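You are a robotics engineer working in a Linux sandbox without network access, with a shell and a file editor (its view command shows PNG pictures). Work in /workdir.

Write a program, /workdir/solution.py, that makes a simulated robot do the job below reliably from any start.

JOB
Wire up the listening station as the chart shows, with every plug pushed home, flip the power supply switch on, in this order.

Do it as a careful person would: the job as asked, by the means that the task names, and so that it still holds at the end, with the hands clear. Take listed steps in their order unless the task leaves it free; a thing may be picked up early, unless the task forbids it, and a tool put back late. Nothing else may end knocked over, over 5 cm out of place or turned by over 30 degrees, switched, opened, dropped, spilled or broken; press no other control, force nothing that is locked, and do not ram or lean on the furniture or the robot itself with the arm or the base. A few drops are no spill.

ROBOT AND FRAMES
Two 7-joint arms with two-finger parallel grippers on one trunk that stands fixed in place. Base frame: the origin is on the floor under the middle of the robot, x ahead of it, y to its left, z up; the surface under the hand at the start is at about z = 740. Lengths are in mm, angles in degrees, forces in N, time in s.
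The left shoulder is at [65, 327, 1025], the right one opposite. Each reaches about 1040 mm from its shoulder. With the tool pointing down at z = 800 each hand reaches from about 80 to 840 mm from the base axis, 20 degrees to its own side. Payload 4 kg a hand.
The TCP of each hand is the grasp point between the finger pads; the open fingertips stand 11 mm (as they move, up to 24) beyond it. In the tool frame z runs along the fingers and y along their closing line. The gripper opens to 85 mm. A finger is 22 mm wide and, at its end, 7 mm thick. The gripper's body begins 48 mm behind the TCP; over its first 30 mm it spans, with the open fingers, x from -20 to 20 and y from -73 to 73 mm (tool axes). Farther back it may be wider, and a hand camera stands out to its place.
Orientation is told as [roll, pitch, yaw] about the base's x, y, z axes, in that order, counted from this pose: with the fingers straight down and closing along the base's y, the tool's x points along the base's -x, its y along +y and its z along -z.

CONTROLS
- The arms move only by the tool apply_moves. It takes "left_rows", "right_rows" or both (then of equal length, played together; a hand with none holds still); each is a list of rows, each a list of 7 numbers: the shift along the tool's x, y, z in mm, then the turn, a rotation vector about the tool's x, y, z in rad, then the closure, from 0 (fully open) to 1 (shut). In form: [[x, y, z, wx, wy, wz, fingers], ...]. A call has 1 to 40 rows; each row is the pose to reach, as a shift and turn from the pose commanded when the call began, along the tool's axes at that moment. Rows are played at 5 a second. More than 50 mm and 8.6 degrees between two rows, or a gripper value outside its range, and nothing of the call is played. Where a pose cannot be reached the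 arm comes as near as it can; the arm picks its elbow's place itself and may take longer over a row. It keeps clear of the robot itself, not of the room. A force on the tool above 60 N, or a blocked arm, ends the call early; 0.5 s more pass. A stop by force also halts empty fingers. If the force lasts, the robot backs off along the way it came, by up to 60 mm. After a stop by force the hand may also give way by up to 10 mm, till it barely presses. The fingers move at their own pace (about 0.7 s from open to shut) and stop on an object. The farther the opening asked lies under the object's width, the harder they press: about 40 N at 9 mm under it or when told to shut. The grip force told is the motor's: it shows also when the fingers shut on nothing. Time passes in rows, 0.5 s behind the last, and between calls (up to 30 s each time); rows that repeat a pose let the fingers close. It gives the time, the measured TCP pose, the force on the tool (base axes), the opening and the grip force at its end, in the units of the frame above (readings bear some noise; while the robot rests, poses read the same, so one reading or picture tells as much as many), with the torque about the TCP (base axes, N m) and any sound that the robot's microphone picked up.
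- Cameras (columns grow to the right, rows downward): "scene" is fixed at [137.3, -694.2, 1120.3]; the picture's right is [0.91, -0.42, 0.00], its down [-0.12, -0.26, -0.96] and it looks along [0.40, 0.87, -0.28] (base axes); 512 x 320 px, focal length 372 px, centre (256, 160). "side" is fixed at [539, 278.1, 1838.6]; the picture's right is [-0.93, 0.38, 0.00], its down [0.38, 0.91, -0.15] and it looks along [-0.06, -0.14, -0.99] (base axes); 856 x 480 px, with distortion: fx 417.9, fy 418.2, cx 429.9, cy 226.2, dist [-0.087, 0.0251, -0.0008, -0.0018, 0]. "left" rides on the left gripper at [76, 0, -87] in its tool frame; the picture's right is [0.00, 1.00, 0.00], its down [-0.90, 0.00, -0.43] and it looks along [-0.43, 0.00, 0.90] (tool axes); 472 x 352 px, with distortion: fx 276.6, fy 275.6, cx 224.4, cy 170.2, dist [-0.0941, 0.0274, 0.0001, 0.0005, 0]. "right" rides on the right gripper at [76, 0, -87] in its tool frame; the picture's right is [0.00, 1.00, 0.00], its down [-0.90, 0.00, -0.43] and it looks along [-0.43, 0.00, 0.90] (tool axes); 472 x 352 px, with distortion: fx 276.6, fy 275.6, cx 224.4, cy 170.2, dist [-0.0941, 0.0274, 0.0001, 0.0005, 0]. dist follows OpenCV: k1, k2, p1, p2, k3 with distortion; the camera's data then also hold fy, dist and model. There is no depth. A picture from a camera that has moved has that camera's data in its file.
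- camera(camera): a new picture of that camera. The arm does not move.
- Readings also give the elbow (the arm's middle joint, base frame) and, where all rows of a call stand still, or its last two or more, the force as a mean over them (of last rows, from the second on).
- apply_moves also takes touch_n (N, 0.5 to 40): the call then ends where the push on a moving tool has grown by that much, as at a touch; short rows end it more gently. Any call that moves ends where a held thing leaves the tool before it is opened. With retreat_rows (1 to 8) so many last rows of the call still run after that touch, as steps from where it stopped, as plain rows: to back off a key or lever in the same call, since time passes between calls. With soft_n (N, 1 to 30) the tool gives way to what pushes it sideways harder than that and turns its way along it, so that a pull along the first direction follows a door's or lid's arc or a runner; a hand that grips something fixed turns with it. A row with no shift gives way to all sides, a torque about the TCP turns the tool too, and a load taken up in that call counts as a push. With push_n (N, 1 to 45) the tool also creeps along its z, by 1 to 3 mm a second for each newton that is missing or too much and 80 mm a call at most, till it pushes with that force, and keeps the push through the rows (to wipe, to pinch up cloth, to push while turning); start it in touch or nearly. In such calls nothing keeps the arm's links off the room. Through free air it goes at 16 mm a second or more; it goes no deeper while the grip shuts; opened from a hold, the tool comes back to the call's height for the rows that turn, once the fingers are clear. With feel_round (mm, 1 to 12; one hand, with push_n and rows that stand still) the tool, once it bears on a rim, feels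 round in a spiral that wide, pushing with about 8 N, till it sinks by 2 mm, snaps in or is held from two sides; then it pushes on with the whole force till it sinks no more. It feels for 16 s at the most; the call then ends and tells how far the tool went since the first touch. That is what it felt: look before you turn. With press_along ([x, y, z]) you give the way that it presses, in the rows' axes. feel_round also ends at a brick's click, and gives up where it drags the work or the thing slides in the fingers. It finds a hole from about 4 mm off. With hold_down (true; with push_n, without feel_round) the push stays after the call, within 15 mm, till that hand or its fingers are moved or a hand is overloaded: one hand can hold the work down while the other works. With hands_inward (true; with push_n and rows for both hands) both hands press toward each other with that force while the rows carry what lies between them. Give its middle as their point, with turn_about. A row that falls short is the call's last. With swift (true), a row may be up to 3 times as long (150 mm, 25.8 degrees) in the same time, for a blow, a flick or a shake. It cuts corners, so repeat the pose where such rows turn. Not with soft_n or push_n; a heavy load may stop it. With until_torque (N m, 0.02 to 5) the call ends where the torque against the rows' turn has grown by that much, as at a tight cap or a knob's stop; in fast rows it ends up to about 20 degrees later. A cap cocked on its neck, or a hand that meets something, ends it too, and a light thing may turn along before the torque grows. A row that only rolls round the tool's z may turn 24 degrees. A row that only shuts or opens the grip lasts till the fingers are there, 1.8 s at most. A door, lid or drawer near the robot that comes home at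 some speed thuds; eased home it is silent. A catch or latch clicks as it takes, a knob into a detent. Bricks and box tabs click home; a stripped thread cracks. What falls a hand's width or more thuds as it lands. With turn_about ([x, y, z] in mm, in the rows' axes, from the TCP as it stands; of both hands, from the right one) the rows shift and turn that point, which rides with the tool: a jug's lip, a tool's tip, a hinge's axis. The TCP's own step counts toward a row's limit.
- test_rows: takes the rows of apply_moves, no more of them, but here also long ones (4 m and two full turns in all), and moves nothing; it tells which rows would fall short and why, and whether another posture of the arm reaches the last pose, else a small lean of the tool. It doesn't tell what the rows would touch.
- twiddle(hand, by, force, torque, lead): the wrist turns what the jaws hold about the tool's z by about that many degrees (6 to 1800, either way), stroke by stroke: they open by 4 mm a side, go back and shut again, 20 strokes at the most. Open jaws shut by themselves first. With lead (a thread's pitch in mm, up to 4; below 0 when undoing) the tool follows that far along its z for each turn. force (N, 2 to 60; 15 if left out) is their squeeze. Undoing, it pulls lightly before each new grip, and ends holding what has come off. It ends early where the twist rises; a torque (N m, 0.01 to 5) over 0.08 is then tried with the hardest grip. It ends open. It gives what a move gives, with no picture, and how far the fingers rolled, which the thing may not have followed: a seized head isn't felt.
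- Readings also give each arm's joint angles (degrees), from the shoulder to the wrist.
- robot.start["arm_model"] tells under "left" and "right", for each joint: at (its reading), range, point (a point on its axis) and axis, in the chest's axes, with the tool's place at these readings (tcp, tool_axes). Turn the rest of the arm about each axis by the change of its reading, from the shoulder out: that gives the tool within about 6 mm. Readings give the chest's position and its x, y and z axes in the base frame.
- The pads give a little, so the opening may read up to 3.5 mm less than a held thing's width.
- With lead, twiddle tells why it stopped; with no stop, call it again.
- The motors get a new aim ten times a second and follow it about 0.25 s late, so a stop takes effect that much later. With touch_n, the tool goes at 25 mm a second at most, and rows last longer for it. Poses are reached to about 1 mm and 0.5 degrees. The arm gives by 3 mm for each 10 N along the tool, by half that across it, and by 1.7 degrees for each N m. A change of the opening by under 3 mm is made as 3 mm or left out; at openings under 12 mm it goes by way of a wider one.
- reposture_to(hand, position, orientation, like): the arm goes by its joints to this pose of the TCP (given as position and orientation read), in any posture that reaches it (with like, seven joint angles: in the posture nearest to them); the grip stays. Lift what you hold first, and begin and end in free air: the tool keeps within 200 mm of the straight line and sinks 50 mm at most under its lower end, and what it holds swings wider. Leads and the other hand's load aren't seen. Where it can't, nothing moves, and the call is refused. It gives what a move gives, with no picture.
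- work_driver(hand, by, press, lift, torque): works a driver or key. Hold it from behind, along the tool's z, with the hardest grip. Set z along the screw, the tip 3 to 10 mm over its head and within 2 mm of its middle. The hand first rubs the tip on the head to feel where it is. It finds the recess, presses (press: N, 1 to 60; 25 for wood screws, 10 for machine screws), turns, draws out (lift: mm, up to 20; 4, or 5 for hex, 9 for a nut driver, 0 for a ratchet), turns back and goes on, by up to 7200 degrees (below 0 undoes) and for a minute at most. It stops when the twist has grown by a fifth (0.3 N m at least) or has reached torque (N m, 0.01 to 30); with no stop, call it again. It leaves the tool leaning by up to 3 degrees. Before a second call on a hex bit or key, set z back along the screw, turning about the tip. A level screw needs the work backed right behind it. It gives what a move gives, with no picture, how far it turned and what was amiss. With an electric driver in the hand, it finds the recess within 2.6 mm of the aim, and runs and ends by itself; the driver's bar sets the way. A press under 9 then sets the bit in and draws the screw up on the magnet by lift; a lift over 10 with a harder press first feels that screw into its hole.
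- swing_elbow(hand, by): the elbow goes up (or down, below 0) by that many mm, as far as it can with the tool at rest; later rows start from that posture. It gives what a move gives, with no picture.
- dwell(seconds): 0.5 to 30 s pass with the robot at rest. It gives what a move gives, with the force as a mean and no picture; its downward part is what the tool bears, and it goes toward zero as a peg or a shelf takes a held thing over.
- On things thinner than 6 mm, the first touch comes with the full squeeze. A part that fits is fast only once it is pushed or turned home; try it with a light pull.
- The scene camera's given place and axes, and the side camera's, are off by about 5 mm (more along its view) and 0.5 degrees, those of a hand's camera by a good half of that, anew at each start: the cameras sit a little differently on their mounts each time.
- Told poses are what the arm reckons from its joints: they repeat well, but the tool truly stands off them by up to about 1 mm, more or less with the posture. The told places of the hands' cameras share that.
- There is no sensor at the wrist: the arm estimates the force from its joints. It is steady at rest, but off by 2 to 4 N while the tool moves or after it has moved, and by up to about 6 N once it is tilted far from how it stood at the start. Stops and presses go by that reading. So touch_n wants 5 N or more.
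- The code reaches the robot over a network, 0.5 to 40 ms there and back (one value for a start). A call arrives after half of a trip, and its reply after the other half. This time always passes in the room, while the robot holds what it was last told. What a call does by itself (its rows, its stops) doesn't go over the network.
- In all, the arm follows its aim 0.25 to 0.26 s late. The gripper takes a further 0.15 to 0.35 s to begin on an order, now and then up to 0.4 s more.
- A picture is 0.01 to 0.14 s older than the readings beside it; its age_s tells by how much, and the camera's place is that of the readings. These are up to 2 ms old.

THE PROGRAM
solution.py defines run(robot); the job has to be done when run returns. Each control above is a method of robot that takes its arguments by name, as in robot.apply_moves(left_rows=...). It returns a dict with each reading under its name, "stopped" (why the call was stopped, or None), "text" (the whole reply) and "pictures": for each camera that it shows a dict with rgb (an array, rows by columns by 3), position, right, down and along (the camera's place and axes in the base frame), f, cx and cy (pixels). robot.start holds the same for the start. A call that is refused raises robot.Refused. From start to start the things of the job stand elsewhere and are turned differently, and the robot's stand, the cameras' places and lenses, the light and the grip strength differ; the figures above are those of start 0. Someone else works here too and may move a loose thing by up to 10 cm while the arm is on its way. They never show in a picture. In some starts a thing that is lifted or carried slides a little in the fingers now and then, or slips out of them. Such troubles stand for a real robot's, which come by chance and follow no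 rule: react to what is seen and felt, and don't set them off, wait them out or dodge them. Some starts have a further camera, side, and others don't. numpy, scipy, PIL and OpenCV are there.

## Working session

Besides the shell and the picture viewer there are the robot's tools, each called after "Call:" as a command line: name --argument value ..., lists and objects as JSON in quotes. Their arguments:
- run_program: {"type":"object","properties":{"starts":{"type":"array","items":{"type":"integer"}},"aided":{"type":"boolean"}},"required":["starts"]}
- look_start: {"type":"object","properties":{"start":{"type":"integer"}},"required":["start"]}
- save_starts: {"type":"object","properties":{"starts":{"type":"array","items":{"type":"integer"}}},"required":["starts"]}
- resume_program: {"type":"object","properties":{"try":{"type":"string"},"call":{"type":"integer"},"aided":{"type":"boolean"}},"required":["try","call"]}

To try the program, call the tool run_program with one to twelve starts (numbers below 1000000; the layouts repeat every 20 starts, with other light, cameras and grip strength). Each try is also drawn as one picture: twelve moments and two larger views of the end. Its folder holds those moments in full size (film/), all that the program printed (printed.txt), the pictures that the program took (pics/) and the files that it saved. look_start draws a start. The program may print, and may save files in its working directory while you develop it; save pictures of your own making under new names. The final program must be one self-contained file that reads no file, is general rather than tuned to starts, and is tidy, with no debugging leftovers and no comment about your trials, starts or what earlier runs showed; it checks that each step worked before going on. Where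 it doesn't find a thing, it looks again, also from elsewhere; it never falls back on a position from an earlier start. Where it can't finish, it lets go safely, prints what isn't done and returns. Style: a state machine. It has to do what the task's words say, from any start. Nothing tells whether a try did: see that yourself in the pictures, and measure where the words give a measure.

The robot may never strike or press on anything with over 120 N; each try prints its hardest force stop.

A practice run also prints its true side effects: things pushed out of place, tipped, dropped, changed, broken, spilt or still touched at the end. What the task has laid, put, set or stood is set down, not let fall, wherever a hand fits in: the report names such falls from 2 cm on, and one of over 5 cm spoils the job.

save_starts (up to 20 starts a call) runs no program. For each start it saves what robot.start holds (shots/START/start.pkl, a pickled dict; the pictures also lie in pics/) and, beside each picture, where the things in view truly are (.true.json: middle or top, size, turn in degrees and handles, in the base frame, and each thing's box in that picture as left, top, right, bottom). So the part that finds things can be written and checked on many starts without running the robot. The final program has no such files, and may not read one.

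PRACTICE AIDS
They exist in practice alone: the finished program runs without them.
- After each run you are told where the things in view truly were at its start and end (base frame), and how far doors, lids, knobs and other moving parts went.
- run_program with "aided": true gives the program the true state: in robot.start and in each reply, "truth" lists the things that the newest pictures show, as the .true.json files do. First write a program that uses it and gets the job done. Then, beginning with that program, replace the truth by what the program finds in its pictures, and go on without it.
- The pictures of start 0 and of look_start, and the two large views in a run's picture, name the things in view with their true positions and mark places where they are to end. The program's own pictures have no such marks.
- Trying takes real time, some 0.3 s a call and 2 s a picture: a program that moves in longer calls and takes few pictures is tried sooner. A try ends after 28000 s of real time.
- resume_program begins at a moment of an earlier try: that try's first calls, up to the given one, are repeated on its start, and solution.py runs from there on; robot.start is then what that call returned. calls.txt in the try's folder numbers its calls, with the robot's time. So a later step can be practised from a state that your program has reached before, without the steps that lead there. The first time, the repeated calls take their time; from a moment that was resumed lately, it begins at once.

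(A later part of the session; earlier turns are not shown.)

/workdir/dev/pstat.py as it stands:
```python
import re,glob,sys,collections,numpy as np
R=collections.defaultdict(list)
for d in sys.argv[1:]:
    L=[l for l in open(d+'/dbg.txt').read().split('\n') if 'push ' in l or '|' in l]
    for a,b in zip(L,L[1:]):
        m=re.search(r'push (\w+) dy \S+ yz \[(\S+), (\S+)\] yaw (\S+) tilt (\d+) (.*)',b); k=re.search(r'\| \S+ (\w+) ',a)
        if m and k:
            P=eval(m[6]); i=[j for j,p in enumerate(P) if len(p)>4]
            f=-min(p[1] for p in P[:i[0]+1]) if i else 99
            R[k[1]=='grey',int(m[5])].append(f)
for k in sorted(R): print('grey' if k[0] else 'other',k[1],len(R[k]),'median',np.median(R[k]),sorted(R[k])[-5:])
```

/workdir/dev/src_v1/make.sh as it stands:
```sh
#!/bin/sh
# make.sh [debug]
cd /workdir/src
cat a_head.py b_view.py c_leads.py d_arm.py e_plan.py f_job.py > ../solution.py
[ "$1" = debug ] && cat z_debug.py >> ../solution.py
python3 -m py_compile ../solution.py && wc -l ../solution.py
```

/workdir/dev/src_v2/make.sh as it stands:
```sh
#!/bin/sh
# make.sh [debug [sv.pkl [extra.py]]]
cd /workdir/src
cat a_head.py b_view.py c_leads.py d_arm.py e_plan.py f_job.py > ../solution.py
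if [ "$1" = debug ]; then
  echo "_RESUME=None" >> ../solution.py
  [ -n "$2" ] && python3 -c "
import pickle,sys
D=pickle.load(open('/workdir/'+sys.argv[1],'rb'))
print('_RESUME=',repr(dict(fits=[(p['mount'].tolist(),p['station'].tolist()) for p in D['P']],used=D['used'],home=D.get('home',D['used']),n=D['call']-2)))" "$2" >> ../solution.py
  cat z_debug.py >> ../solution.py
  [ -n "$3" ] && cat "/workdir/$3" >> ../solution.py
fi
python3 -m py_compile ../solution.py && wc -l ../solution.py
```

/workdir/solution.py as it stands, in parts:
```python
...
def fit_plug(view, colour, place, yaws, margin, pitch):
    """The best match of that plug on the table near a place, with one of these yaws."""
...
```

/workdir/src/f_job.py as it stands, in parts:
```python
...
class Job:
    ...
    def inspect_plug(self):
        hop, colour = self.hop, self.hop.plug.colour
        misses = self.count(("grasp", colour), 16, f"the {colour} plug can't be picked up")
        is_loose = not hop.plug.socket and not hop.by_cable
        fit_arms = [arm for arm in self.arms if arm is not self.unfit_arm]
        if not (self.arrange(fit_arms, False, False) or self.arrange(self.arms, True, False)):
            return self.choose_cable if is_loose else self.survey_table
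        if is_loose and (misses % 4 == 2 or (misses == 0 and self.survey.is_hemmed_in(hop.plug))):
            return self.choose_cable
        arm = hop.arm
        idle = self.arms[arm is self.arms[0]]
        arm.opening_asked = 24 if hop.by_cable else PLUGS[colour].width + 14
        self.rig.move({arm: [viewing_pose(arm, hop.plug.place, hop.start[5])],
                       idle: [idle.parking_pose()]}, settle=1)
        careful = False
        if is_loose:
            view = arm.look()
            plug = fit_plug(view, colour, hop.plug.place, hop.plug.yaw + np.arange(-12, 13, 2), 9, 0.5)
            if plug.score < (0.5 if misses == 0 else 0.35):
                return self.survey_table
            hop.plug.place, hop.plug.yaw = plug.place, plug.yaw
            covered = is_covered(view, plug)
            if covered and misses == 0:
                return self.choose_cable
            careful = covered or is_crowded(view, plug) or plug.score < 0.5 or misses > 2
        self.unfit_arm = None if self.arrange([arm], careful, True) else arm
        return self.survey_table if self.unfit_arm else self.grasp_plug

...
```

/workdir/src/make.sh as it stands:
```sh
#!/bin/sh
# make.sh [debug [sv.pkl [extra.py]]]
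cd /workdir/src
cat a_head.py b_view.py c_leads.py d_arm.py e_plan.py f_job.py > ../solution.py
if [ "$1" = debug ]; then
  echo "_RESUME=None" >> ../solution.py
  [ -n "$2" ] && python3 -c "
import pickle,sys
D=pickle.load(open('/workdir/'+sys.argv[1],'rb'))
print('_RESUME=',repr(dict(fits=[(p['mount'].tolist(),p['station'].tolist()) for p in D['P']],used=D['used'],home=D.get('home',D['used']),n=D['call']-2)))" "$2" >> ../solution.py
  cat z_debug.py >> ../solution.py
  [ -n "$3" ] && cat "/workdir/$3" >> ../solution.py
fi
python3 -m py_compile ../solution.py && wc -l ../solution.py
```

View /workdir/dev/m.png

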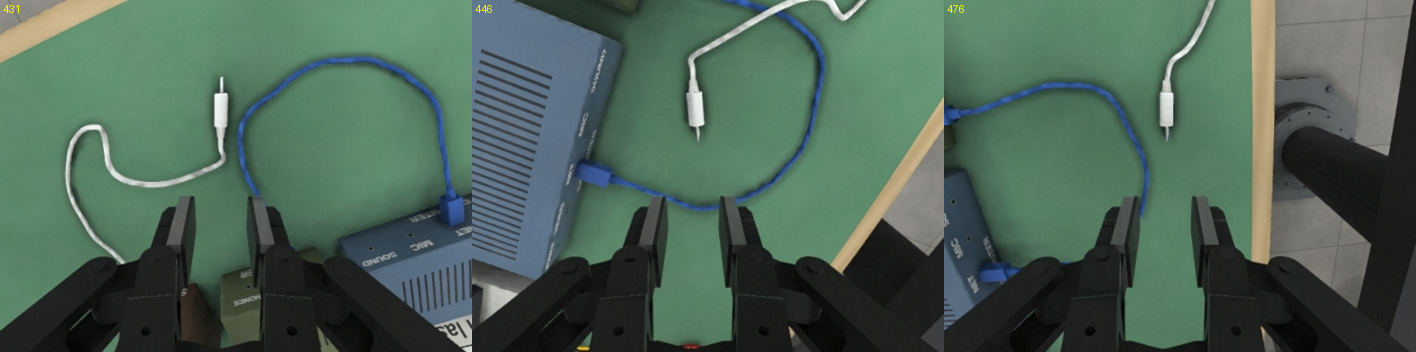

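View /workdir/dev/m1.png

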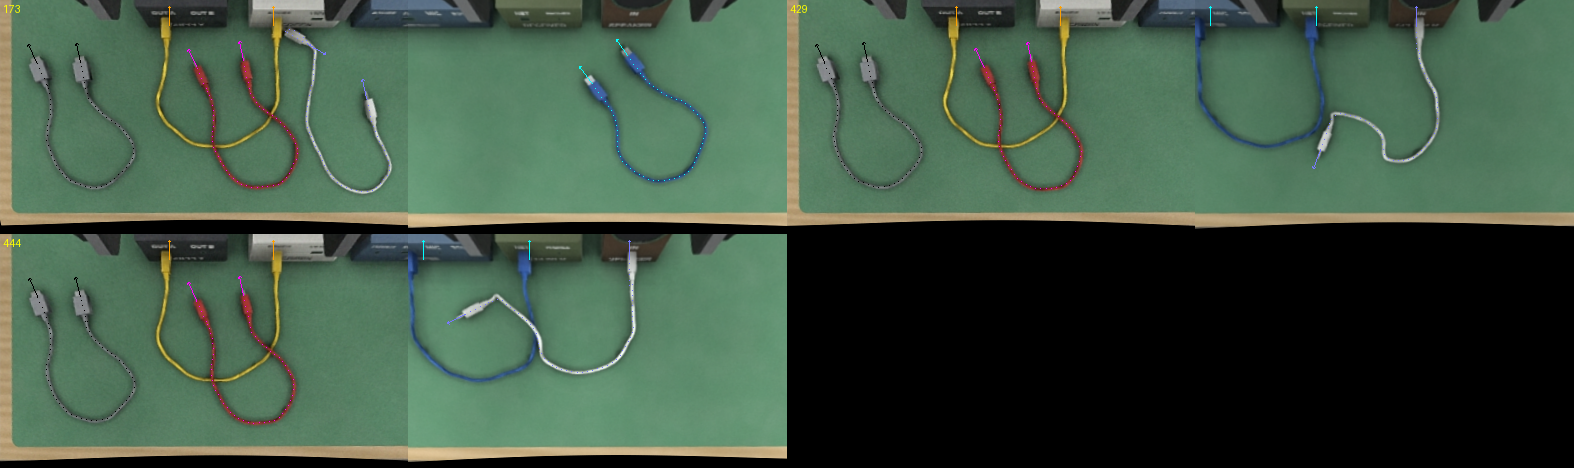

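```bash
cd /workdir; python3 - <<'E'
import re
p='src/f_job.py'; s=open(p).read()
old="""            plug = fit_plug(view, colour, hop.plug.place, hop.plug.yaw + np.arange(-12, 13, 2), 9, 0.5)
"""
new="""            yaws = [hop.plug.yaw + turn + flip for turn in range(-12, 13, 2) for flip in (0, 180)]
            plug = fit_plug(view, colour, hop.plug.place, yaws, 10, 0.5)
"""
assert old in s; s=s.replace(old,new); open(p,'w').write(s)
E
src/make.sh; awk 'length>100{print FILENAME": "FNR": "length}' src/[a-f]_*.py; python3 -m pyflakes solution.py 2>&1 | head; src/make.sh debug
```

```text
1436 ../solution.py
src/c_leads.py: 31: 101
src/c_leads.py: 133: 101
src/d_arm.py: 91: 101
src/e_plan.py: 150: 101
src/e_plan.py: 155: 102
src/f_job.py: 3: 101
src/f_job.py: 5: 101
src/f_job.py: 236: 102
src/f_job.py: 441: 102
python3.13: No module named pyflakes
1514 ../solution.py
```

Call:
run_program --starts '[21002,22003,23006,24008,25009,26010,27011,28012,29014,30015,31016,32019]' --aided true

```text
start 21002: the program ran to its end; ended at 698 s after 528 calls; force stops 0; side effects: none; picture: runs/029_start21002/film.png
truly, at the start (base frame, mm): yellow lead middle [457.0, 134.0, 742.0]; yellow plug middle [572.0, 131.0, 746.0], turned -108.0 degrees; yellow plug middle [551.0, 66.0, 746.0], turned -108.0 degrees; red lead middle [401.0, -252.0, 742.0]; red plug middle [516.0, -256.0, 746.0], turned -109.0 degrees; red plug middle [494.0, -321.0, 746.0], turned -109.0 degrees; grey lead middle [481.0, 300.0, 742.0]; grey plug middle [591.0, 333.0, 745.0], turned -90.0 degrees; grey plug middle [590.0, 265.0, 745.0], turned -90.0 degrees; blue lead middle [466.0, -476.0, 743.0]; blue plug middle [534.0, -381.0, 746.0], turned -53.0 degrees; blue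 plug middle [575.0, -436.0, 746.0], turned -53.0 degrees; white lead middle [382.0, -83.0, 742.0]; white plug middle [484.0, -25.0, 745.0], turned -77.0 degrees; white plug middle [499.0, -91.0, 745.0], turned -77.0 degrees; power supply switch middle [672.0, 235.0, 804.0], turned to -12.0 degrees (shut -12.0, open 12.0)
truly, at the end (base frame, mm): yellow lead middle [508.0, 187.0, 752.0]; yellow plug middle [616.0, 261.0, 770.0], turned -89.0 degrees; yellow plug middle [616.0, 106.0, 770.0], turned -90.0 degrees; red lead middle [516.0, 86.0, 754.0]; red plug middle [616.0, 209.0, 770.0], turned -90.0 degrees; red plug middle [615.0, -34.0, 770.0], turned -91.0 degrees; grey lead middle [506.0, -15.0, 754.0]; grey plug middle [615.0, 50.0, 771.0], turned -90.0 degrees; grey plug middle [615.0, -76.0, 770.0], turned -90.0 degrees; blue lead middle [507.0, -198.0, 753.0]; blue plug middle [617.0, -120.0, 770.0], turned -89.0 degrees; blue plug middle [617.0, -280.0, 770.0], turned -90.0 degrees; white lead middle [514.0, -314.0, 752.0]; white plug middle [618.0, -202.0, 770.0], turned -90.0 degrees; white plug middle [618.0, -430.0, 770.0], turned -90.0 degrees; power supply switch middle [674.0, 235.0, 804.0], turned to 12.0 degrees (shut -12.0, open 12.0)
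truly, parts that move: power supply switch turns from -12 (shut) to 12 (open) degrees: -12 at the start, -12 to 12 on the way, 12 at the end
hops 26 clasps 0 switch 2 odd 5
96s #64    grasp -> squeeze_plug carry_plug opening 11.9 dz 3.0 F [-5, 2, 14]
227s sv165 h2  | -230 white [-148, -261, 12] -> [-68, -194, 0] l  choose_cable
227s #165 choose_cable -> inspect_plug
236s #170    grasp -> squeeze_plug carry_plug opening 2.4 dz 0.5 F [-1, 1, -1]
242s #171    carry -> set_down opening 2.4 F [-1, 0, 1]
Wired up and switched on.

start 22003: the program ran to its end; ended at 768 s after 552 calls; force stops 0; side effects: none; picture: runs/029_start22003/film.png
truly, at the start (base frame, mm): yellow lead middle [502.0, 107.0, 742.0]; yellow plug middle [614.0, 154.0, 746.0], turned -98.0 degrees; yellow plug middle [604.0, 87.0, 746.0], turned -98.0 degrees; red lead middle [516.0, -282.0, 742.0]; red plug middle [631.0, -289.0, 746.0], turned -110.0 degrees; red plug middle [608.0, -353.0, 746.0], turned -110.0 degrees; grey lead middle [430.0, 247.0, 742.0]; grey plug middle [545.0, 249.0, 745.0], turned -106.0 degrees; grey plug middle [526.0, 184.0, 745.0], turned -106.0 degrees; blue lead middle [503.0, -449.0, 743.0]; blue plug middle [607.0, -394.0, 746.0], turned -79.0 degrees; blue plug middle [620.0, -461.0, 746.0], turned -79.0 degrees; white lead middle [495.0, -56.0, 742.0]; white plug middle [611.0, -75.0, 745.0], turned -116.0 degrees; white plug middle [582.0, -136.0, 745.0], turned -116.0 degrees; power supply switch middle [722.0, 235.0, 804.0], turned to -12.0 degrees (shut -12.0, open 12.0)
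truly, at the end (base frame, mm): yellow lead middle [560.0, 166.0, 752.0]; yellow plug middle [666.0, 261.0, 770.0], turned -90.0 degrees; yellow plug middle [666.0, 106.0, 770.0], turned -91.0 degrees; red lead middle [566.0, 85.0, 754.0]; red plug middle [666.0, 209.0, 770.0], turned -89.0 degrees; red plug middle [666.0, -34.0, 770.0], turned -91.0 degrees; grey lead middle [556.0, -15.0, 754.0]; grey plug middle [665.0, 50.0, 770.0], turned -90.0 degrees; grey plug middle [665.0, -76.0, 770.0], turned -90.0 degrees; blue lead middle [557.0, -197.0, 753.0]; blue plug middle [667.0, -120.0, 770.0], turned -89.0 degrees; blue plug middle [667.0, -280.0, 770.0], turned -90.0 degrees; white lead middle [564.0, -314.0, 752.0]; white plug middle [668.0, -202.0, 770.0], turned -90.0 degrees; white plug middle [668.0, -430.0, 770.0], turned -91.0 degrees; power supply switch middle [724.0, 235.0, 804.0], turned to 12.0 degrees (shut -12.0, open 12.0)
truly, parts that move: power supply switch turns from -12 (shut) to 12 (open) degrees: -12 at the start, -12 to 12 on the way, 12 at the end
hops 28 clasps 0 switch 2 odd 1
137s #87    grasp -> squeeze_plug carry_plug opening 12.0 dz 2.6 F [-4, 3, 13]
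Wired up and switched on.

start 23006: the program ran to its end; ended at 713 s after 533 calls; force stops 0; side effects: none; picture: runs/029_start23006/film.png
truly, at the start (base frame, mm): yellow lead middle [492.0, 121.0, 746.0]; yellow plug middle [608.0, 158.0, 746.0], turned -98.0 degrees; yellow plug middle [599.0, 91.0, 746.0], turned -98.0 degrees; red lead middle [387.0, -231.0, 740.0]; red plug middle [501.0, -222.0, 746.0], turned -103.0 degrees; red plug middle [487.0, -289.0, 746.0], turned -103.0 degrees; grey lead middle [423.0, 165.0, 742.0]; grey plug middle [500.0, 250.0, 745.0], turned -59.0 degrees; grey plug middle [535.0, 192.0, 745.0], turned -59.0 degrees; blue lead middle [402.0, -399.0, 742.0]; blue plug middle [517.0, -383.0, 746.0], turned -99.0 degrees; blue plug middle [507.0, -450.0, 746.0], turned -99.0 degrees; white lead middle [493.0, 15.0, 742.0]; white plug middle [603.0, -24.0, 745.0], turned -126.0 degrees; white plug middle [563.0, -79.0, 745.0], turned -126.0 degrees; power supply switch middle [722.0, 235.0, 804.0], turned to -12.0 degrees (shut -12.0, open 12.0)
truly, at the end (base frame, mm): yellow lead middle [555.0, 177.0, 756.0]; yellow plug middle [666.0, 261.0, 770.0], turned -90.0 degrees; yellow plug middle [666.0, 106.0, 770.0], turned -90.0 degrees; red lead middle [566.0, 88.0, 754.0]; red plug middle [666.0, 209.0, 770.0], turned -89.0 degrees; red plug middle [666.0, -34.0, 770.0], turned -90.0 degrees; grey lead middle [556.0, -7.0, 752.0]; grey plug middle [665.0, 50.0, 769.0], turned -90.0 degrees; grey plug middle [665.0, -76.0, 770.0], turned -90.0 degrees; blue lead middle [557.0, -197.0, 753.0]; blue plug middle [667.0, -120.0, 770.0], turned -89.0 degrees; blue plug middle [668.0, -280.0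, 770.0], turned -90.0 degrees; white lead middle [564.0, -314.0, 752.0]; white plug middle [668.0, -202.0, 770.0], turned -90.0 degrees; white plug middle [668.0, -430.0, 770.0], turned -90.0 degrees; power supply switch middle [723.0, 235.0, 804.0], turned to 12.0 degrees (shut -12.0, open 12.0)
truly, parts that move: power supply switch turns from -12 (shut) to 12 (open) degrees: -12 at the start, -12 to 12 on the way, 12 at the end
hops 27 clasps 0 switch 2 odd 2
314s #224    grasp -> squeeze_plug carry_plug opening 20.9 dz 2.6 F [-6, -4, 12]
388s #277    grasp -> squeeze_plug carry_plug opening 12.2 dz 2.5 F [-1, 5, 13]
Wired up and switched on.

start 24008: the program ran to its end; ended at 1022 s after 727 calls; force stops 0; side effects: none; picture: runs/029_start24008/film.png
truly, at the start (base frame, mm): yellow lead middle [512.0, 143.0, 742.0]; yellow plug middle [625.0, 169.0, 746.0], turned -95.0 degrees; yellow plug middle [619.0, 101.0, 746.0], turned -96.0 degrees; red lead middle [498.0, -101.0, 742.0]; red plug middle [567.0, -8.0, 746.0], turned -53.0 degrees; red plug middle [607.0, -63.0, 746.0], turned -53.0 degrees; grey lead middle [509.0, 314.0, 742.0]; grey plug middle [605.0, 378.0, 745.0], turned -74.0 degrees; grey plug middle [624.0, 313.0, 745.0], turned -74.0 degrees; blue lead middle [452.0, -232.0, 743.0]; blue plug middle [565.0, -202.0, 746.0], turned -92.0 degrees; blue plug middle [562.0, -270.0, 746.0], turned -92.0 degrees; white lead middle [479.0, 113.0, 743.0]; white plug middle [595.0, 135.0, 745.0], turned -93.0 degrees; white plug middle [587.0, 67.0, 745.0], turned -98.0 degrees; power supply switch middle [722.0, 435.0, 804.0], turned to -12.0 degrees (shut -12.0, open 12.0)
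truly, at the end (base frame, mm): yellow lead middle [556.0, 384.0, 753.0]; yellow plug middle [666.0, 461.0, 770.0], turned -90.0 degrees; yellow plug middle [666.0, 306.0, 771.0], turned -90.0 degrees; red lead middle [567.0, 288.0, 754.0]; red plug middle [666.0, 409.0, 770.0], turned -89.0 degrees; red plug middle [666.0, 166.0, 770.0], turned -91.0 degrees; grey lead middle [556.0, 184.0, 752.0]; grey plug middle [665.0, 250.0, 770.0], turned -90.0 degrees; grey plug middle [665.0, 124.0, 770.0], turned -90.0 degrees; blue lead middle [557.0, 0.0, 753.0]; blue plug middle [667.0, 80.0, 770.0], turned -89.0 degrees; blue plug middle [667.0, -80.0, 770.0], turned -90.0 degrees; white lead middle [594.0, -138.0, 761.0]; white plug middle [668.0, -2.0, 770.0], turned 90.0 degrees; white plug middle [668.0, -230.0, 770.0], turned 89.0 degrees; power supply switch middle [724.0, 435.0, 804.0], turned to 12.0 degrees (shut -12.0, open 12.0)
truly, parts that move: power supply switch turns from -12 (shut) to 12 (open) degrees: -12 at the start, -12 to 12 on the way, 12 at the end
hops 39 clasps 0 switch 2 odd 18
273s sv176 h0 ['w>y'] | None white [-86, -311, 51] -> computer sound r  choose_cable
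273s #176 choose_cable -> inspect_plug
283s #181    grasp -> squeeze_plug carry_plug opening 2.1 dz 0.7 F [0, -1, 0]
289s #182    carry -> set_down opening 2.1 F [0, -1, -1]
298s sv190 h0 ['w>y'] | None white [-73, -310, 57] -> computer sound l  choose_cable
298s #190 choose_cable -> inspect_plug
Wired up and switched on.

start 25009: the program ran to its end; ended at 678 s after 512 calls; force stops 0; side effects: none; picture: runs/029_start25009/film.png
truly, at the start (base frame, mm): yellow lead middle [419.0, -12.0, 742.0]; yellow plug middle [528.0, 27.0, 746.0], turned -87.0 degrees; yellow plug middle [530.0, -41.0, 746.0], turned -88.0 degrees; red lead middle [411.0, -166.0, 742.0]; red plug middle [518.0, -123.0, 746.0], turned -85.0 degrees; red plug middle [523.0, -191.0, 746.0], turned -85.0 degrees; grey lead middle [376.0, 305.0, 742.0]; grey plug middle [491.0, 318.0, 745.0], turned -101.0 degrees; grey plug middle [478.0, 251.0, 745.0], turned -101.0 degrees; blue lead middle [382.0, -371.0, 743.0]; blue plug middle [485.0, -315.0, 746.0], turned -78.0 degrees; blue plug middle [499.0, -381.0, 746.0], turned -78.0 degrees; white lead middle [321.0, 1.0, 744.0]; white plug middle [436.0, 5.0, 746.0], turned -105.0 degrees; white plug middle [423.0, -60.0, 746.0], turned -106.0 degrees; power supply switch middle [622.0, 285.0, 804.0], turned to -12.0 degrees (shut -12.0, open 12.0)
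truly, at the end (base frame, mm): yellow lead middle [457.0, 226.0, 752.0]; yellow plug middle [566.0, 311.0, 770.0], turned -89.0 degrees; yellow plug middle [566.0, 156.0, 770.0], turned -90.0 degrees; red lead middle [466.0, 138.0, 754.0]; red plug middle [566.0, 259.0, 770.0], turned -89.0 degrees; red plug middle [566.0, 16.0, 770.0], turned -91.0 degrees; grey lead middle [456.0, 35.0, 754.0]; grey plug middle [565.0, 100.0, 770.0], turned -90.0 degrees; grey plug middle [565.0, -26.0, 770.0], turned -91.0 degrees; blue lead middle [457.0, -147.0, 752.0]; blue plug middle [567.0, -70.0, 770.0], turned -90.0 degrees; blue plug middle [567.0, -230.0, 770.0], turned -91.0 degrees; white lead middle [464.0, -268.0, 753.0]; white plug middle [568.0, -152.0, 770.0], turned -90.0 degrees; white plug middle [568.0, -380.0, 770.0], turned -90.0 degrees; power supply switch middle [624.0, 285.0, 804.0], turned to 12.0 degrees (shut -12.0, open 12.0)
truly, parts that move: power supply switch turns from -12 (shut) to 12 (open) degrees: -12 at the start, -12 to 12 on the way, 12 at the end
hops 25 clasps 0 switch 2 odd 1
! reposture 26 right None
Wired up and switched on.

start 26010: the program ran to its end; ended at 839 s after 613 calls; force stops 0; side effects: none; picture: runs/029_start26010/film.png
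truly, at the start (base frame, mm): yellow lead middle [369.0, 187.0, 744.0]; yellow plug middle [464.0, 253.0, 746.0], turned -72.0 degrees; yellow plug middle [485.0, 188.0, 746.0], turned -73.0 degrees; red lead middle [381.0, -159.0, 742.0]; red plug middle [496.0, -170.0, 746.0], turned -112.0 degrees; red plug middle [470.0, -233.0, 746.0], turned -112.0 degrees; grey lead middle [341.0, 298.0, 743.0]; grey plug middle [433.0, 368.0, 745.0], turned -70.0 degrees; grey plug middle [456.0, 304.0, 746.0], turned -70.0 degrees; blue lead middle [413.0, -345.0, 743.0]; blue plug middle [529.0, -332.0, 746.0], turned -101.0 degrees; blue plug middle [517.0, -399.0, 746.0], turned -101.0 degrees; white lead middle [372.0, -10.0, 742.0]; white plug middle [469.0, 56.0, 745.0], turned -73.0 degrees; white plug middle [489.0, -9.0, 745.0], turned -73.0 degrees; power supply switch middle [622.0, 335.0, 804.0], turned to -12.0 degrees (shut -12.0, open 12.0)
truly, at the end (base frame, mm): yellow lead middle [457.0, 280.0, 753.0]; yellow plug middle [566.0, 361.0, 770.0], turned -90.0 degrees; yellow plug middle [566.0, 206.0, 770.0], turned -90.0 degrees; red lead middle [466.0, 188.0, 754.0]; red plug middle [566.0, 309.0, 770.0], turned -89.0 degrees; red plug middle [566.0, 66.0, 770.0], turned -90.0 degrees; grey lead middle [456.0, 84.0, 753.0]; grey plug middle [565.0, 150.0, 770.0], turned -90.0 degrees; grey plug middle [565.0, 24.0, 770.0], turned -90.0 degrees; blue lead middle [457.0, -105.0, 753.0]; blue plug middle [567.0, -20.0, 770.0], turned -90.0 degrees; blue plug middle [567.0, -180.0, 770.0], turned -90.0 degrees; white lead middle [464.0, -218.0, 753.0]; white plug middle [568.0, -102.0, 770.0], turned -90.0 degrees; white plug middle [568.0, -330.0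, 770.0], turned -90.0 degrees; power supply switch middle [624.0, 335.0, 804.0], turned to 12.0 degrees (shut -12.0, open 12.0)
truly, parts that move: power supply switch turns from -12 (shut) to 12 (open) degrees: -12 at the start, -12 to 12 on the way, 12 at the end
hops 32 clasps 1 switch 2 odd 3
! reposture 26 right None
595s #414    grasp -> squeeze_plug carry_plug opening 10.8 dz 2.5 F [-4, -2, 17]
742s #531    grasp -> squeeze_plug carry_plug opening 14.9 dz 2.5 F [-3, -4, 16]
Wired up and switched on.

start 27011: the program ran to its end; ended at 619 s after 475 calls; force stops 0; side effects: none; picture: runs/029_start27011/film.png
truly, at the start (base frame, mm): yellow lead middle [437.0, 147.0, 742.0]; yellow plug middle [550.0, 127.0, 746.0], turned -117.0 degrees; yellow plug middle [519.0, 67.0, 746.0], turned -117.0 degrees; red lead middle [445.0, -130.0, 742.0]; red plug middle [558.0, -108.0, 746.0], turned -96.0 degrees; red plug middle [551.0, -176.0, 746.0], turned -96.0 degrees; grey lead middle [469.0, 294.0, 742.0]; grey plug middle [582.0, 273.0, 745.0], turned -118.0 degrees; grey plug middle [551.0, 212.0, 745.0], turned -118.0 degrees; blue lead middle [456.0, -472.0, 743.0]; blue plug middle [549.0, -401.0, 746.0], turned -70.0 degrees; blue plug middle [573.0, -465.0, 746.0], turned -70.0 degrees; white lead middle [344.0, -24.0, 741.0]; white plug middle [441.0, 42.0, 745.0], turned -73.0 degrees; white plug middle [461.0, -23.0, 745.0], turned -73.0 degrees; power supply switch middle [672.0, 235.0, 804.0], turned to -12.0 degrees (shut -12.0, open 12.0)
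truly, at the end (base frame, mm): yellow lead middle [508.0, 187.0, 752.0]; yellow plug middle [616.0, 261.0, 770.0], turned -90.0 degrees; yellow plug middle [616.0, 106.0, 770.0], turned -90.0 degrees; red lead middle [516.0, 86.0, 754.0]; red plug middle [616.0, 209.0, 770.0], turned -89.0 degrees; red plug middle [616.0, -34.0, 770.0], turned -91.0 degrees; grey lead middle [506.0, -15.0, 754.0]; grey plug middle [615.0, 50.0, 771.0], turned -90.0 degrees; grey plug middle [615.0, -76.0, 770.0], turned -90.0 degrees; blue lead middle [508.0, -205.0, 752.0]; blue plug middle [617.0, -120.0, 770.0], turned -90.0 degrees; blue plug middle [617.0, -280.0, 770.0], turned -90.0 degrees; white lead middle [514.0, -317.0, 753.0]; white plug middle [618.0, -202.0, 770.0], turned -90.0 degrees; white plug middle [618.0, -430.0, 770.0], turned -90.0 degrees; power supply switch middle [674.0, 235.0, 804.0], turned to 12.0 degrees (shut -12.0, open 12.0)
truly, parts that move: power supply switch turns from -12 (shut) to 12 (open) degrees: -12 at the start, -12 to 12 on the way, 12 at the end
hops 23 clasps 0 switch 2 odd 1
394s #288    grasp -> squeeze_plug carry_plug opening 10.9 dz 2.5 F [-5, -5, 17]
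Wired up and switched on.

start 28012: the program ran to its end; ended at 589 s after 434 calls; force stops 0; side effects: none; picture: runs/029_start28012/film.png
truly, at the start (base frame, mm): yellow lead middle [461.0, 292.0, 747.0]; yellow plug middle [578.0, 314.0, 746.0], turned -98.0 degrees; yellow plug middle [568.0, 246.0, 746.0], turned -98.0 degrees; red lead middle [401.0, -125.0, 741.0]; red plug middle [506.0, -77.0, 746.0], turned -82.0 degrees; red plug middle [515.0, -144.0, 746.0], turned -85.0 degrees; grey lead middle [384.0, 280.0, 740.0]; grey plug middle [493.0, 316.0, 745.0], turned -89.0 degrees; grey plug middle [495.0, 248.0, 745.0], turned -89.0 degrees; blue lead middle [494.0, -185.0, 743.0]; blue plug middle [606.0, -220.0, 746.0], turned -124.0 degrees; blue plug middle [568.0, -276.0, 746.0], turned -125.0 degrees; white lead middle [493.0, 21.0, 742.0]; white plug middle [585.0, 94.0, 745.0], turned -69.0 degrees; white plug middle [610.0, 30.0, 745.0], turned -69.0 degrees; power supply switch middle [722.0, 385.0, 804.0], turned to -12.0 degrees (shut -12.0, open 12.0)
truly, at the end (base frame, mm): yellow lead middle [555.0, 326.0, 757.0]; yellow plug middle [666.0, 411.0, 770.0], turned -90.0 degrees; yellow plug middle [666.0, 256.0, 770.0], turned -90.0 degrees; red lead middle [566.0, 236.0, 755.0]; red plug middle [665.0, 359.0, 770.0], turned -90.0 degrees; red plug middle [666.0, 116.0, 770.0], turned -90.0 degrees; grey lead middle [556.0, 137.0, 752.0]; grey plug middle [665.0, 200.0, 770.0], turned -90.0 degrees; grey plug middle [665.0, 74.0, 770.0], turned -91.0 degrees; blue lead middle [557.0, -46.0, 752.0]; blue plug middle [667.0, 30.0, 770.0], turned -90.0 degrees; blue plug middle [668.0, -129.0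, 770.0], turned -90.0 degrees; white lead middle [564.0, -164.0, 753.0]; white plug middle [668.0, -51.0, 770.0], turned -91.0 degrees; white plug middle [668.0, -280.0, 770.0], turned -90.0 degrees; power supply switch middle [723.0, 385.0, 804.0], turned to 12.0 degrees (shut -12.0, open 12.0)
truly, parts that move: power supply switch turns from -12 (shut) to 12 (open) degrees: -12 at the start, -12 to 12 on the way, 12 at the end
hops 20 clasps 0 switch 2 odd 4
220s #148    grasp -> squeeze_plug carry_plug opening 20.8 dz 2.3 F [-2, 0, 17]
376s #264    grasp -> squeeze_plug carry_plug opening 14.9 dz 2.9 F [-5, -1, 13]
460s #328    grasp -> squeeze_plug carry_plug opening 10.8 dz 2.4 F [-5, 1, 14]
489s #352    grasp -> squeeze_plug carry_plug opening 10.8 dz 2.3 F [-3, -2, 13]
Wired up and switched on.

start 29014: the program ran to its end; ended at 713 s after 534 calls; force stops 0; side effects: none; picture: runs/029_start29014/film.png
truly, at the start (base frame, mm): yellow lead middle [436.0, 284.0, 747.0]; yellow plug middle [551.0, 265.0, 746.0], turned -116.0 degrees; yellow plug middle [522.0, 204.0, 746.0], turned -116.0 degrees; red lead middle [467.0, -79.0, 742.0]; red plug middle [580.0, -55.0, 746.0], turned -95.0 degrees; red plug middle [574.0, -123.0, 746.0], turned -95.0 degrees; grey lead middle [382.0, 379.0, 742.0]; grey plug middle [497.0, 380.0, 745.0], turned -106.0 degrees; grey plug middle [478.0, 315.0, 745.0], turned -106.0 degrees; blue lead middle [379.0, -299.0, 743.0]; blue plug middle [469.0, -223.0, 746.0], turned -67.0 degrees; blue plug middle [495.0, -286.0, 746.0], turned -67.0 degrees; white lead middle [439.0, 93.0, 742.0]; white plug middle [555.0, 110.0, 745.0], turned -98.0 degrees; white plug middle [545.0,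 43.0, 745.0], turned -98.0 degrees; power supply switch middle [672.0, 385.0, 804.0], turned to -12.0 degrees (shut -12.0, open 12.0)
truly, at the end (base frame, mm): yellow lead middle [505.0, 337.0, 757.0]; yellow plug middle [616.0, 411.0, 770.0], turned -90.0 degrees; yellow plug middle [615.0, 256.0, 771.0], turned -90.0 degrees; red lead middle [517.0, 238.0, 754.0]; red plug middle [616.0, 359.0, 770.0], turned -89.0 degrees; red plug middle [616.0, 116.0, 770.0], turned -90.0 degrees; grey lead middle [506.0, 134.0, 752.0]; grey plug middle [615.0, 200.0, 770.0], turned -90.0 degrees; grey plug middle [615.0, 74.0, 770.0], turned -90.0 degrees; blue lead middle [507.0, -48.0, 753.0]; blue plug middle [617.0, 30.0, 770.0], turned -89.0 degrees; blue plug middle [617.0, -130.0, 770.0], turned -90.0 degrees; white lead middle [514.0, -164.0, 752.0]; white plug middle [618.0, -52.0, 770.0], turned -90.0 degrees; white plug middle [618.0, -280.0, 770.0], turned -91.0 degrees; power supply switch middle [674.0, 385.0, 804.0], turned to 12.0 degrees (shut -12.0, open 12.0)
truly, parts that move: power supply switch turns from -12 (shut) to 12 (open) degrees: -12 at the start, -12 to 12 on the way, 12 at the end
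hops 27 clasps 0 switch 2 odd 1
651s #479    grasp -> squeeze_plug carry_plug opening 12.0 dz 2.5 F [-3, -2, 13]
Wired up and switched on.

start 30015: the program ran to its end; ended at 698 s after 527 calls; force stops 0; side effects: none; picture: runs/029_start30015/film.png
truly, at the start (base frame, mm): yellow lead middle [301.0, 73.0, 742.0]; yellow plug middle [388.0, 144.0, 746.0], turned -66.0 degrees; yellow plug middle [416.0, 89.0, 746.0], turned -67.0 degrees; red lead middle [272.0, -198.0, 742.0]; red plug middle [387.0, -209.0, 746.0], turned -113.0 degrees; red plug middle [361.0, -272.0, 746.0], turned -113.0 degrees; grey lead middle [297.0, 252.0, 742.0]; grey plug middle [393.0, 316.0, 745.0], turned -73.0 degrees; grey plug middle [412.0, 251.0, 745.0], turned -73.0 degrees; blue lead middle [260.0, -469.0, 743.0]; blue plug middle [342.0, -385.0, 746.0], turned -61.0 degrees; blue plug middle [374.0, -445.0, 746.0], turned -61.0 degrees; white lead middle [259.0, -59.0, 742.0]; white plug middle [371.0, -20.0, 745.0], turned -82.0 degrees; white plug middle [373.0, -87.0, 745.0], turned -90.0 degrees; power supply switch middle [522.0, 235.0, 804.0], turned to -12.0 degrees (shut -12.0, open 12.0)
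truly, at the end (base frame, mm): yellow lead middle [357.0, 187.0, 752.0]; yellow plug middle [466.0, 261.0, 770.0], turned -89.0 degrees; yellow plug middle [466.0, 106.0, 770.0], turned -91.0 degrees; red lead middle [367.0, 87.0, 754.0]; red plug middle [466.0, 209.0, 770.0], turned -89.0 degrees; red plug middle [466.0, -34.0, 770.0], turned -90.0 degrees; grey lead middle [356.0, -14.0, 753.0]; grey plug middle [465.0, 50.0, 770.0], turned -90.0 degrees; grey plug middle [465.0, -75.0, 770.0], turned -91.0 degrees; blue lead middle [357.0, -205.0, 753.0]; blue plug middle [467.0, -120.0, 770.0], turned -90.0 degrees; blue plug middle [468.0, -280.0, 770.0], turned -90.0 degrees; white lead middle [364.0, -314.0, 752.0]; white plug middle [468.0, -202.0, 770.0], turned -90.0 degrees; white plug middle [468.0, -430.0, 770.0], turned -90.0 degrees; power supply switch middle [523.0, 235.0, 804.0], turned to 12.0 degrees (shut -12.0, open 12.0)
truly, parts that move: power supply switch turns from -12 (shut) to 12 (open) degrees: -12 at the start, -12 to 12 on the way, 12 at the end
hops 26 clasps 0 switch 2 odd 1
! reposture 26 left None
Wired up and switched on.

start 31016: the program ran to its end; ended at 733 s after 552 calls; force stops 0; side effects: none; picture: runs/029_start31016/film.png
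truly, at the start (base frame, mm): yellow lead middle [331.0, 173.0, 742.0]; yellow plug middle [417.0, 250.0, 746.0], turned -64.0 degrees; yellow plug middle [446.0, 188.0, 746.0], turned -65.0 degrees; red lead middle [320.0, -146.0, 742.0]; red plug middle [435.0, -147.0, 746.0], turned -108.0 degrees; red plug middle [415.0, -212.0, 746.0], turned -108.0 degrees; grey lead middle [320.0, 377.0, 742.0]; grey plug middle [435.0, 384.0, 745.0], turned -104.0 degrees; grey plug middle [418.0, 318.0, 745.0], turned -104.0 degrees; blue lead middle [365.0, -340.0, 743.0]; blue plug middle [475.0, -301.0, 746.0], turned -88.0 degrees; blue plug middle [478.0, -369.0, 746.0], turned -88.0 degrees; white lead middle [356.0, 60.0, 744.0]; white plug middle [467.0, 88.0, 745.0], turned -95.0 degrees; white plug middle [469.0, 18.0, 745.0], turned -89.0 degrees; power supply switch middle [572.0, 335.0, 804.0], turned to -12.0 degrees (shut -12.0, open 12.0)
truly, at the end (base frame, mm): yellow lead middle [407.0, 287.0, 752.0]; yellow plug middle [516.0, 361.0, 770.0], turned -90.0 degrees; yellow plug middle [516.0, 206.0, 770.0], turned -91.0 degrees; red lead middle [417.0, 188.0, 754.0]; red plug middle [516.0, 309.0, 770.0], turned -90.0 degrees; red plug middle [516.0, 66.0, 770.0], turned -91.0 degrees; grey lead middle [406.0, 86.0, 753.0]; grey plug middle [515.0, 150.0, 770.0], turned -90.0 degrees; grey plug middle [515.0, 24.0, 770.0], turned -90.0 degrees; blue lead middle [407.0, -97.0, 753.0]; blue plug middle [517.0, -20.0, 770.0], turned -90.0 degrees; blue plug middle [517.0, -180.0, 770.0], turned -90.0 degrees; white lead middle [414.0, -214.0, 752.0]; white plug middle [518.0, -102.0, 770.0], turned -90.0 degrees; white plug middle [518.0, -330.0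, 770.0], turned -90.0 degrees; power supply switch middle [574.0, 335.0, 804.0], turned to 12.0 degrees (shut -12.0, open 12.0)
truly, parts that move: power supply switch turns from -12 (shut) to 12 (open) degrees: -12 at the start, -12 to 12 on the way, 12 at the end
hops 28 clasps 0 switch 2 odd 2
292s #199    grasp -> squeeze_plug carry_plug opening 12.0 dz 2.4 F [-3, 2, 23]
699s #524    grasp -> squeeze_plug carry_plug opening 14.7 dz 2.4 F [0, 1, 0]
Wired up and switched on.

start 32019: the program ran to its end; ended at 662 s after 505 calls; force stops 0; side effects: none; picture: runs/029_start32019/film.png
truly, at the start (base frame, mm): yellow lead middle [443.0, 52.0, 742.0]; yellow plug middle [535.0, 106.0, 746.0], turned -66.0 degrees; yellow plug middle [563.0, 44.0, 746.0], turned -66.0 degrees; red lead middle [357.0, -231.0, 742.0]; red plug middle [473.0, -227.0, 746.0], turned -105.0 degrees; red plug middle [455.0, -292.0, 746.0], turned -105.0 degrees; grey lead middle [366.0, 230.0, 742.0]; grey plug middle [481.0, 243.0, 745.0], turned -101.0 degrees; grey plug middle [468.0, 176.0, 745.0], turned -101.0 degrees; blue lead middle [421.0, -497.0, 743.0]; blue plug middle [519.0, -433.0, 746.0], turned -74.0 degrees; blue plug middle [538.0, -498.0, 746.0], turned -74.0 degrees; white lead middle [383.0, -71.0, 742.0]; white plug middle [492.0, -28.0, 745.0], turned -85.0 degrees; white plug middle [498.0, -96.0, 745.0], turned -85.0 degrees; power supply switch middle [672.0, 235.0, 804.0], turned to -12.0 degrees (shut -12.0, open 12.0)
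truly, at the end (base frame, mm): yellow lead middle [511.0, 202.0, 752.0]; yellow plug middle [616.0, 261.0, 770.0], turned -89.0 degrees; yellow plug middle [616.0, 106.0, 770.0], turned -91.0 degrees; red lead middle [517.0, 87.0, 753.0]; red plug middle [616.0, 209.0, 770.0], turned -90.0 degrees; red plug middle [616.0, -33.0, 770.0], turned -91.0 degrees; grey lead middle [506.0, -15.0, 754.0]; grey plug middle [615.0, 50.0, 770.0], turned -90.0 degrees; grey plug middle [615.0, -76.0, 770.0], turned -91.0 degrees; blue lead middle [507.0, -204.0, 753.0]; blue plug middle [617.0, -120.0, 770.0], turned -90.0 degrees; blue plug middle [618.0, -280.0, 770.0], turned -90.0 degrees; white lead middle [514.0, -315.0, 752.0]; white plug middle [618.0, -202.0, 770.0], turned -90.0 degrees; white plug middle [618.0, -430.0, 770.0], turned -90.0 degrees; power supply switch middle [673.0, 235.0, 804.0], turned to 12.0 degrees (shut -12.0, open 12.0)
truly, parts that move: power supply switch turns from -12 (shut) to 12 (open) degrees: -12 at the start, -12 to 12 on the way, 12 at the end
hops 25 clasps 0 switch 2 odd 2
124s #88    grasp -> squeeze_plug carry_plug opening 12.0 dz 2.4 F [-4, 3, 13]
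423s #308    grasp -> squeeze_plug carry_plug opening 14.7 dz 2.3 F [-4, 0, 17]
Wired up and switched on.
```

```bash
cd /workdir; cut -c1-230 runs/029_start24008/dbg.txt; grep -c 'push False' runs/029_*/dbg.txt; python3 dev/pstat.py runs/029_* | tail -20
```

```text
  26s #5 locate_station -> calibrate_cameras
  39s #23 [[-3.8, -0.76, 2.97, 0.26, -0.04, -0.11, 680.12, 435.52, 739.78, -0.12], [4.38, 2.03, -1.31, 0.13, 0.12, 0.02, 680.77, 433.95, 739.92, -0.12]]
48s sv26 h0 ['w>y'] | -490 red [-72, -498, 37] -> [-60, -526, -25] r  
70s sv41 h0 ['w>y'] [('yellow', [-54, -267], 0.55)] | 90 red [-112, -444, 37] -> [-84, -218, 0] l  
93s sv56 h0 ['r>y', 'r>y', 'w>y', 'r>w', 'r>w'] | 90 red [-60, -514, -59] -> [-164, -314, 25] r  
116s sv71 h0 ['r>y', 'r>y', 'r>y', 'w>y', 'r>w'] | 90 red [-86, -218, 33] -> [-108, -17, 0] l  
139s sv86 h0 ['r>y', 'w>y', 'r>w'] | 90 red [-157, -302, -63] -> [-116, -105, 0] l {'tilt': 0, 'gap': 5.0, 'along': -2} 
171s sv101 h0 ['w>y', 'r>g'] | 90 red [-107, -17, 18] -> [-68, 126, 0] l  
193s sv116 h0 ['w>y', 'r>g'] | 90 red [-115, -99, -43] -> [-68, 54, 0] l  
214s sv131 h0 ['w>y'] | -850 blue [-118, -704, -1] -> [-68, -886, 0] r  
236s sv146 h0 ['w>y'] | -850 blue [-114, -641, 41] -> [-68, -814, 0] r  
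257s sv161 h0 ['w>y'] | None white [-94, -368, -7] -> [-100, -600, 0] r  
273s sv176 h0 ['w>y'] | None white [-86, -311, 51] -> computer sound r  choose_cable
 273s #176 choose_cable -> inspect_plug
278s sv176 h0 ['w>y'] | None white~ [-203, -410, 69] -> [-148, -432, 0] r  
 283s #181    grasp -> squeeze_plug carry_plug opening 2.1 dz 0.7 F [0, -1, 0]
 289s #182    carry -> set_down opening 2.1 F [0, -1, -1]
298s sv190 h0 ['w>y'] | None white [-73, -310, 57] -> computer sound l  choose_cable
 298s #190 choose_cable -> inspect_plug
303s sv190 h0 ['w>y'] | None white~ [-206, -412, 63] -> [-148, -442, 0] r  
 309s #195    grasp -> squeeze_plug carry_plug opening 2.3 dz 0.6 F [0, -1, 1]
 315s #196    carry -> set_down opening 2.3 F [-1, 0, 0]
327s sv204 h0  | None white [-107, -622, -9] -> speaker in r   t90
      flat 1.9 [-3, -2, 13] 10.7
      push True dy 0.0 yz [-0.4, 0.1] yaw -180 tilt 91 [(1.3, -13, 0, 1, 'S'), (1.6, -23, -2, 4), (1.0, 0, -1, -3)]
357s sv228 h1  | None white [-130, -487, 92] -> computer sound r   t90
      flat 2.2 [-4, -3, 14] 10.7
      push True dy 0.0 yz [0.3, 0.1] yaw -180 tilt 90 [(-0.3, -22, -3, 2, 'S'), (-0.2, -30, -5, 2), (-0.8, -3, 0, 0)]
389s sv253 h2  | -690 yellow [-60, -333, -4] -> [-60, -567, 0] r  
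411s sv268 h2  | -690 yellow [-53, -272, 52] -> [-116, -505, 0] l  
433s sv283 h2  | -690 yellow [-54, -569, -30] -> [-68, -726, 0] r  
454s sv298 h2  | -690 yellow [-113, -506, 36] -> [-172, -654, 0] r  
474s sv313 h2  | None grey [-55, -122, 17] -> computer video l   t90
      flat 1.7 [-5, 1, 11] 20.8
      push True dy -0.3 yz [0.4, 0.2] yaw 0 tilt 90 [(1.4, -23, 4, 3, 'S'), (1.6, -31, 4, 4), (1.0, -4, 2, 0)]
506s sv337 h3  | None grey [-74, -61, 42] -> screen video l   t90
      flat 2.3 [-5, 0, 13] 20.8
      push True dy 0.0 yz [-0.1, 0.2] yaw 0 tilt 90 [(-0.3, -15, 1, 2, 'S'), (-0.2, -25, 2, 4), (-0.7, -2, 1, -2)]
534s sv360 h4  | None red [-68, 54, 1] -> [-100, -134, 0] l  
555s sv375 h4  | None red [-69, 122, 33] -> supply out B l   t90
      flat 2.5 [-5, -1, 12] 12.0
 562s #383    grasp -> squeeze_plug carry_plug opening 12.0 dz 2.5 F [-6, -1, 12]
      push True dy -0.1 yz [-0.4, 0.2] yaw 0 tilt 90 [(1.0, -15, 1, 2, 'S'), (1.2, -27, 1, 5), (0.7, -5, 2, 2)]
584s sv398 h5  | None red [-99, -134, -25] -> computer power l   t90
      flat 1.6 [-5, 2, 15] 12.0
      push True dy -0.1 yz [0.2, -0.8] yaw 0 tilt 90 [(1.4, -24, 3, 4, 'S'), (1.7, -33, 4, 4), (1.1, -5, 0, 0)]
615s sv423 h6  | None yellow [-171, -654, -7] -> [-148, -425, 0] r  
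636s sv438 h6  | None yellow [-76, -716, -45] -> [-116, -491, 0] r  
658s sv453 h6  | None yellow [-144, -428, 37] -> [-84, -224, 0] l  
679s sv468 h6  | None yellow [-110, -485, -41] -> [-132, -282, -25] l  
699s sv483 h6  | None yellow [-84, -225, 9] -> supply out A l   t84
      flat 1.1 [-4, 3, 11] 12.0
      push False dy -0.4 yz [0.2, 1.2] yaw 0 tilt 84 [(-6.2, -10, 0, 4), (-4.8, -18, 1, 5), (-4.2, -25, 0, 5), (-3.6, -33, 0, 6), (-3.0, -35, -2, 6), (-2.5, -35, -2, 4), (-2.1, -36, -4, 5), (-1.9, -36, -4, 4), (-3.8, -6, 3, 0)]
 732s #507 set_aside -> set_down
745s sv515 h6  | None yellow [-121, -268, -70] -> [-68, -130, 0] l {'tilt': 0, 'gap': 5.0, 'along': -2} 
773s sv530 h6  | None yellow [-147, 23, 16] -> supply out A l   t90
 780s #537    grasp -> level_plug let_go opening 12.0 dz 4.6 F [-1, 2, 0]
791s sv544 h6  | None yellow [-147, 24, 16] -> supply out A l   t90
 798s #551    grasp -> level_plug let_go opening 12.0 dz 5.6 F [-2, 1, 1]
805s sv558 h6  | None yellow [-147, 24, 18] -> supply out A l  choose_cable
 805s #558 choose_cable -> inspect_plug
809s sv558 h6  | None yellow~ [-215, 7, 9] -> [-196, 57, 0] l  
 813s #563    grasp -> squeeze_plug carry_plug opening 2.1 dz 0.2 F [-1, 1, 2]
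 820s #564    carry -> set_down opening 2.1 F [-1, 2, 1]
832s sv572 h6  | None yellow [-125, 61, 6] -> supply out A l   t90
      flat 1.4 [-4, 1, 13] 12.0
      push True dy -0.4 yz [0.2, 0.2] yaw 0 tilt 90 [(0.2, -17, -1, 3, 'S'), (0.4, -26, 0, 3), (-0.1, -5, 0, 1)]
859s sv595 h7  | None yellow [-71, -123, -18] -> screen power l   t87
      flat 1.3 [-4, 1, 11] 12.0
      push True dy 0.2 yz [-0.1, 0.2] yaw 0 tilt 89 [(-0.0, -16, 1, 1, 'S'), (0.7, -25, 3, 4), (0.3, -2, 1, -3)]
887s sv620 h8  | None blue [-68, -814, -5] -> [-124, -573, 0] r  
907s sv635 h8  | None blue [-72, -877, -55] -> [-172, -646, 0] r  
927s sv650 h8  | None blue [-122, -576, 34] -> computer net r   t90
      flat 2.4 [-4, -4, 15] 14.7
 934s #658    grasp -> squeeze_plug carry_plug opening 14.7 dz 2.3 F [-4, -3, 15]
      push True dy 0.0 yz [-0.0, 0.1] yaw 0 tilt 90 [(-0.2, -13, -4, 2, 'S'), (-0.0, -21, -6, 3), (-0.4, -1, 2, -3)]
955s sv673 h9  | None blue [-159, -637, -75] -> [-116, -514, 0] r {'tilt': 0, 'gap': 5.0, 'along': -2} 
981s sv688 h9  | None blue [-115, -515, -9] -> receiver net r   t90
      flat 1.7 [-4, -2, 11] 15.1
      push True dy 0.1 yz [0.4, 0.1] yaw 0 tilt 90 [(-0.0, -15, -4, 3, 'S'), (0.2, -25, -6, 4), (-0.2, -1, -1, -3)]
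1004s #710 sv710 h10 
1006s #712 inspect_switch -> press_switch
      ! call 721 None [] click
1018s #724 press_switch -> inspect_switch
1022s #727 inspect_switch -> None
runs/029_start21002/dbg.txt:0
runs/029_start22003/dbg.txt:0
runs/029_start23006/dbg.txt:0
runs/029_start24008/dbg.txt:1
runs/029_start25009/dbg.txt:0
runs/029_start26010/dbg.txt:0
runs/029_start27011/dbg.txt:0
runs/029_start28012/dbg.txt:0
runs/029_start29014/dbg.txt:0
runs/029_start30015/dbg.txt:0
runs/029_start31016/dbg.txt:0
runs/029_start32019/dbg.txt:0
other 84 1 median 99.0 [99]
other 87 2 median 36.5 [36, 37]
other 88 2 median 22.5 [22, 23]
other 89 20 median 16.0 [19, 20, 20, 21, 22]
other 90 69 median 16.0 [23, 23, 24, 25, 25]
other 91 1 median 13.0 [13]
other 92 1 median 14.0 [14]
other 93 1 median 21.0 [21]
grey 87 1 median 18.0 [18]
grey 88 1 median 13.0 [13]
grey 89 5 median 15.0 [10, 13, 15, 21, 23]
grey 90 15 median 14.0 [15, 22, 23, 24, 24]
grey 91 1 median 18.0 [18]
grey 92 1 median 10.0 [10]
```

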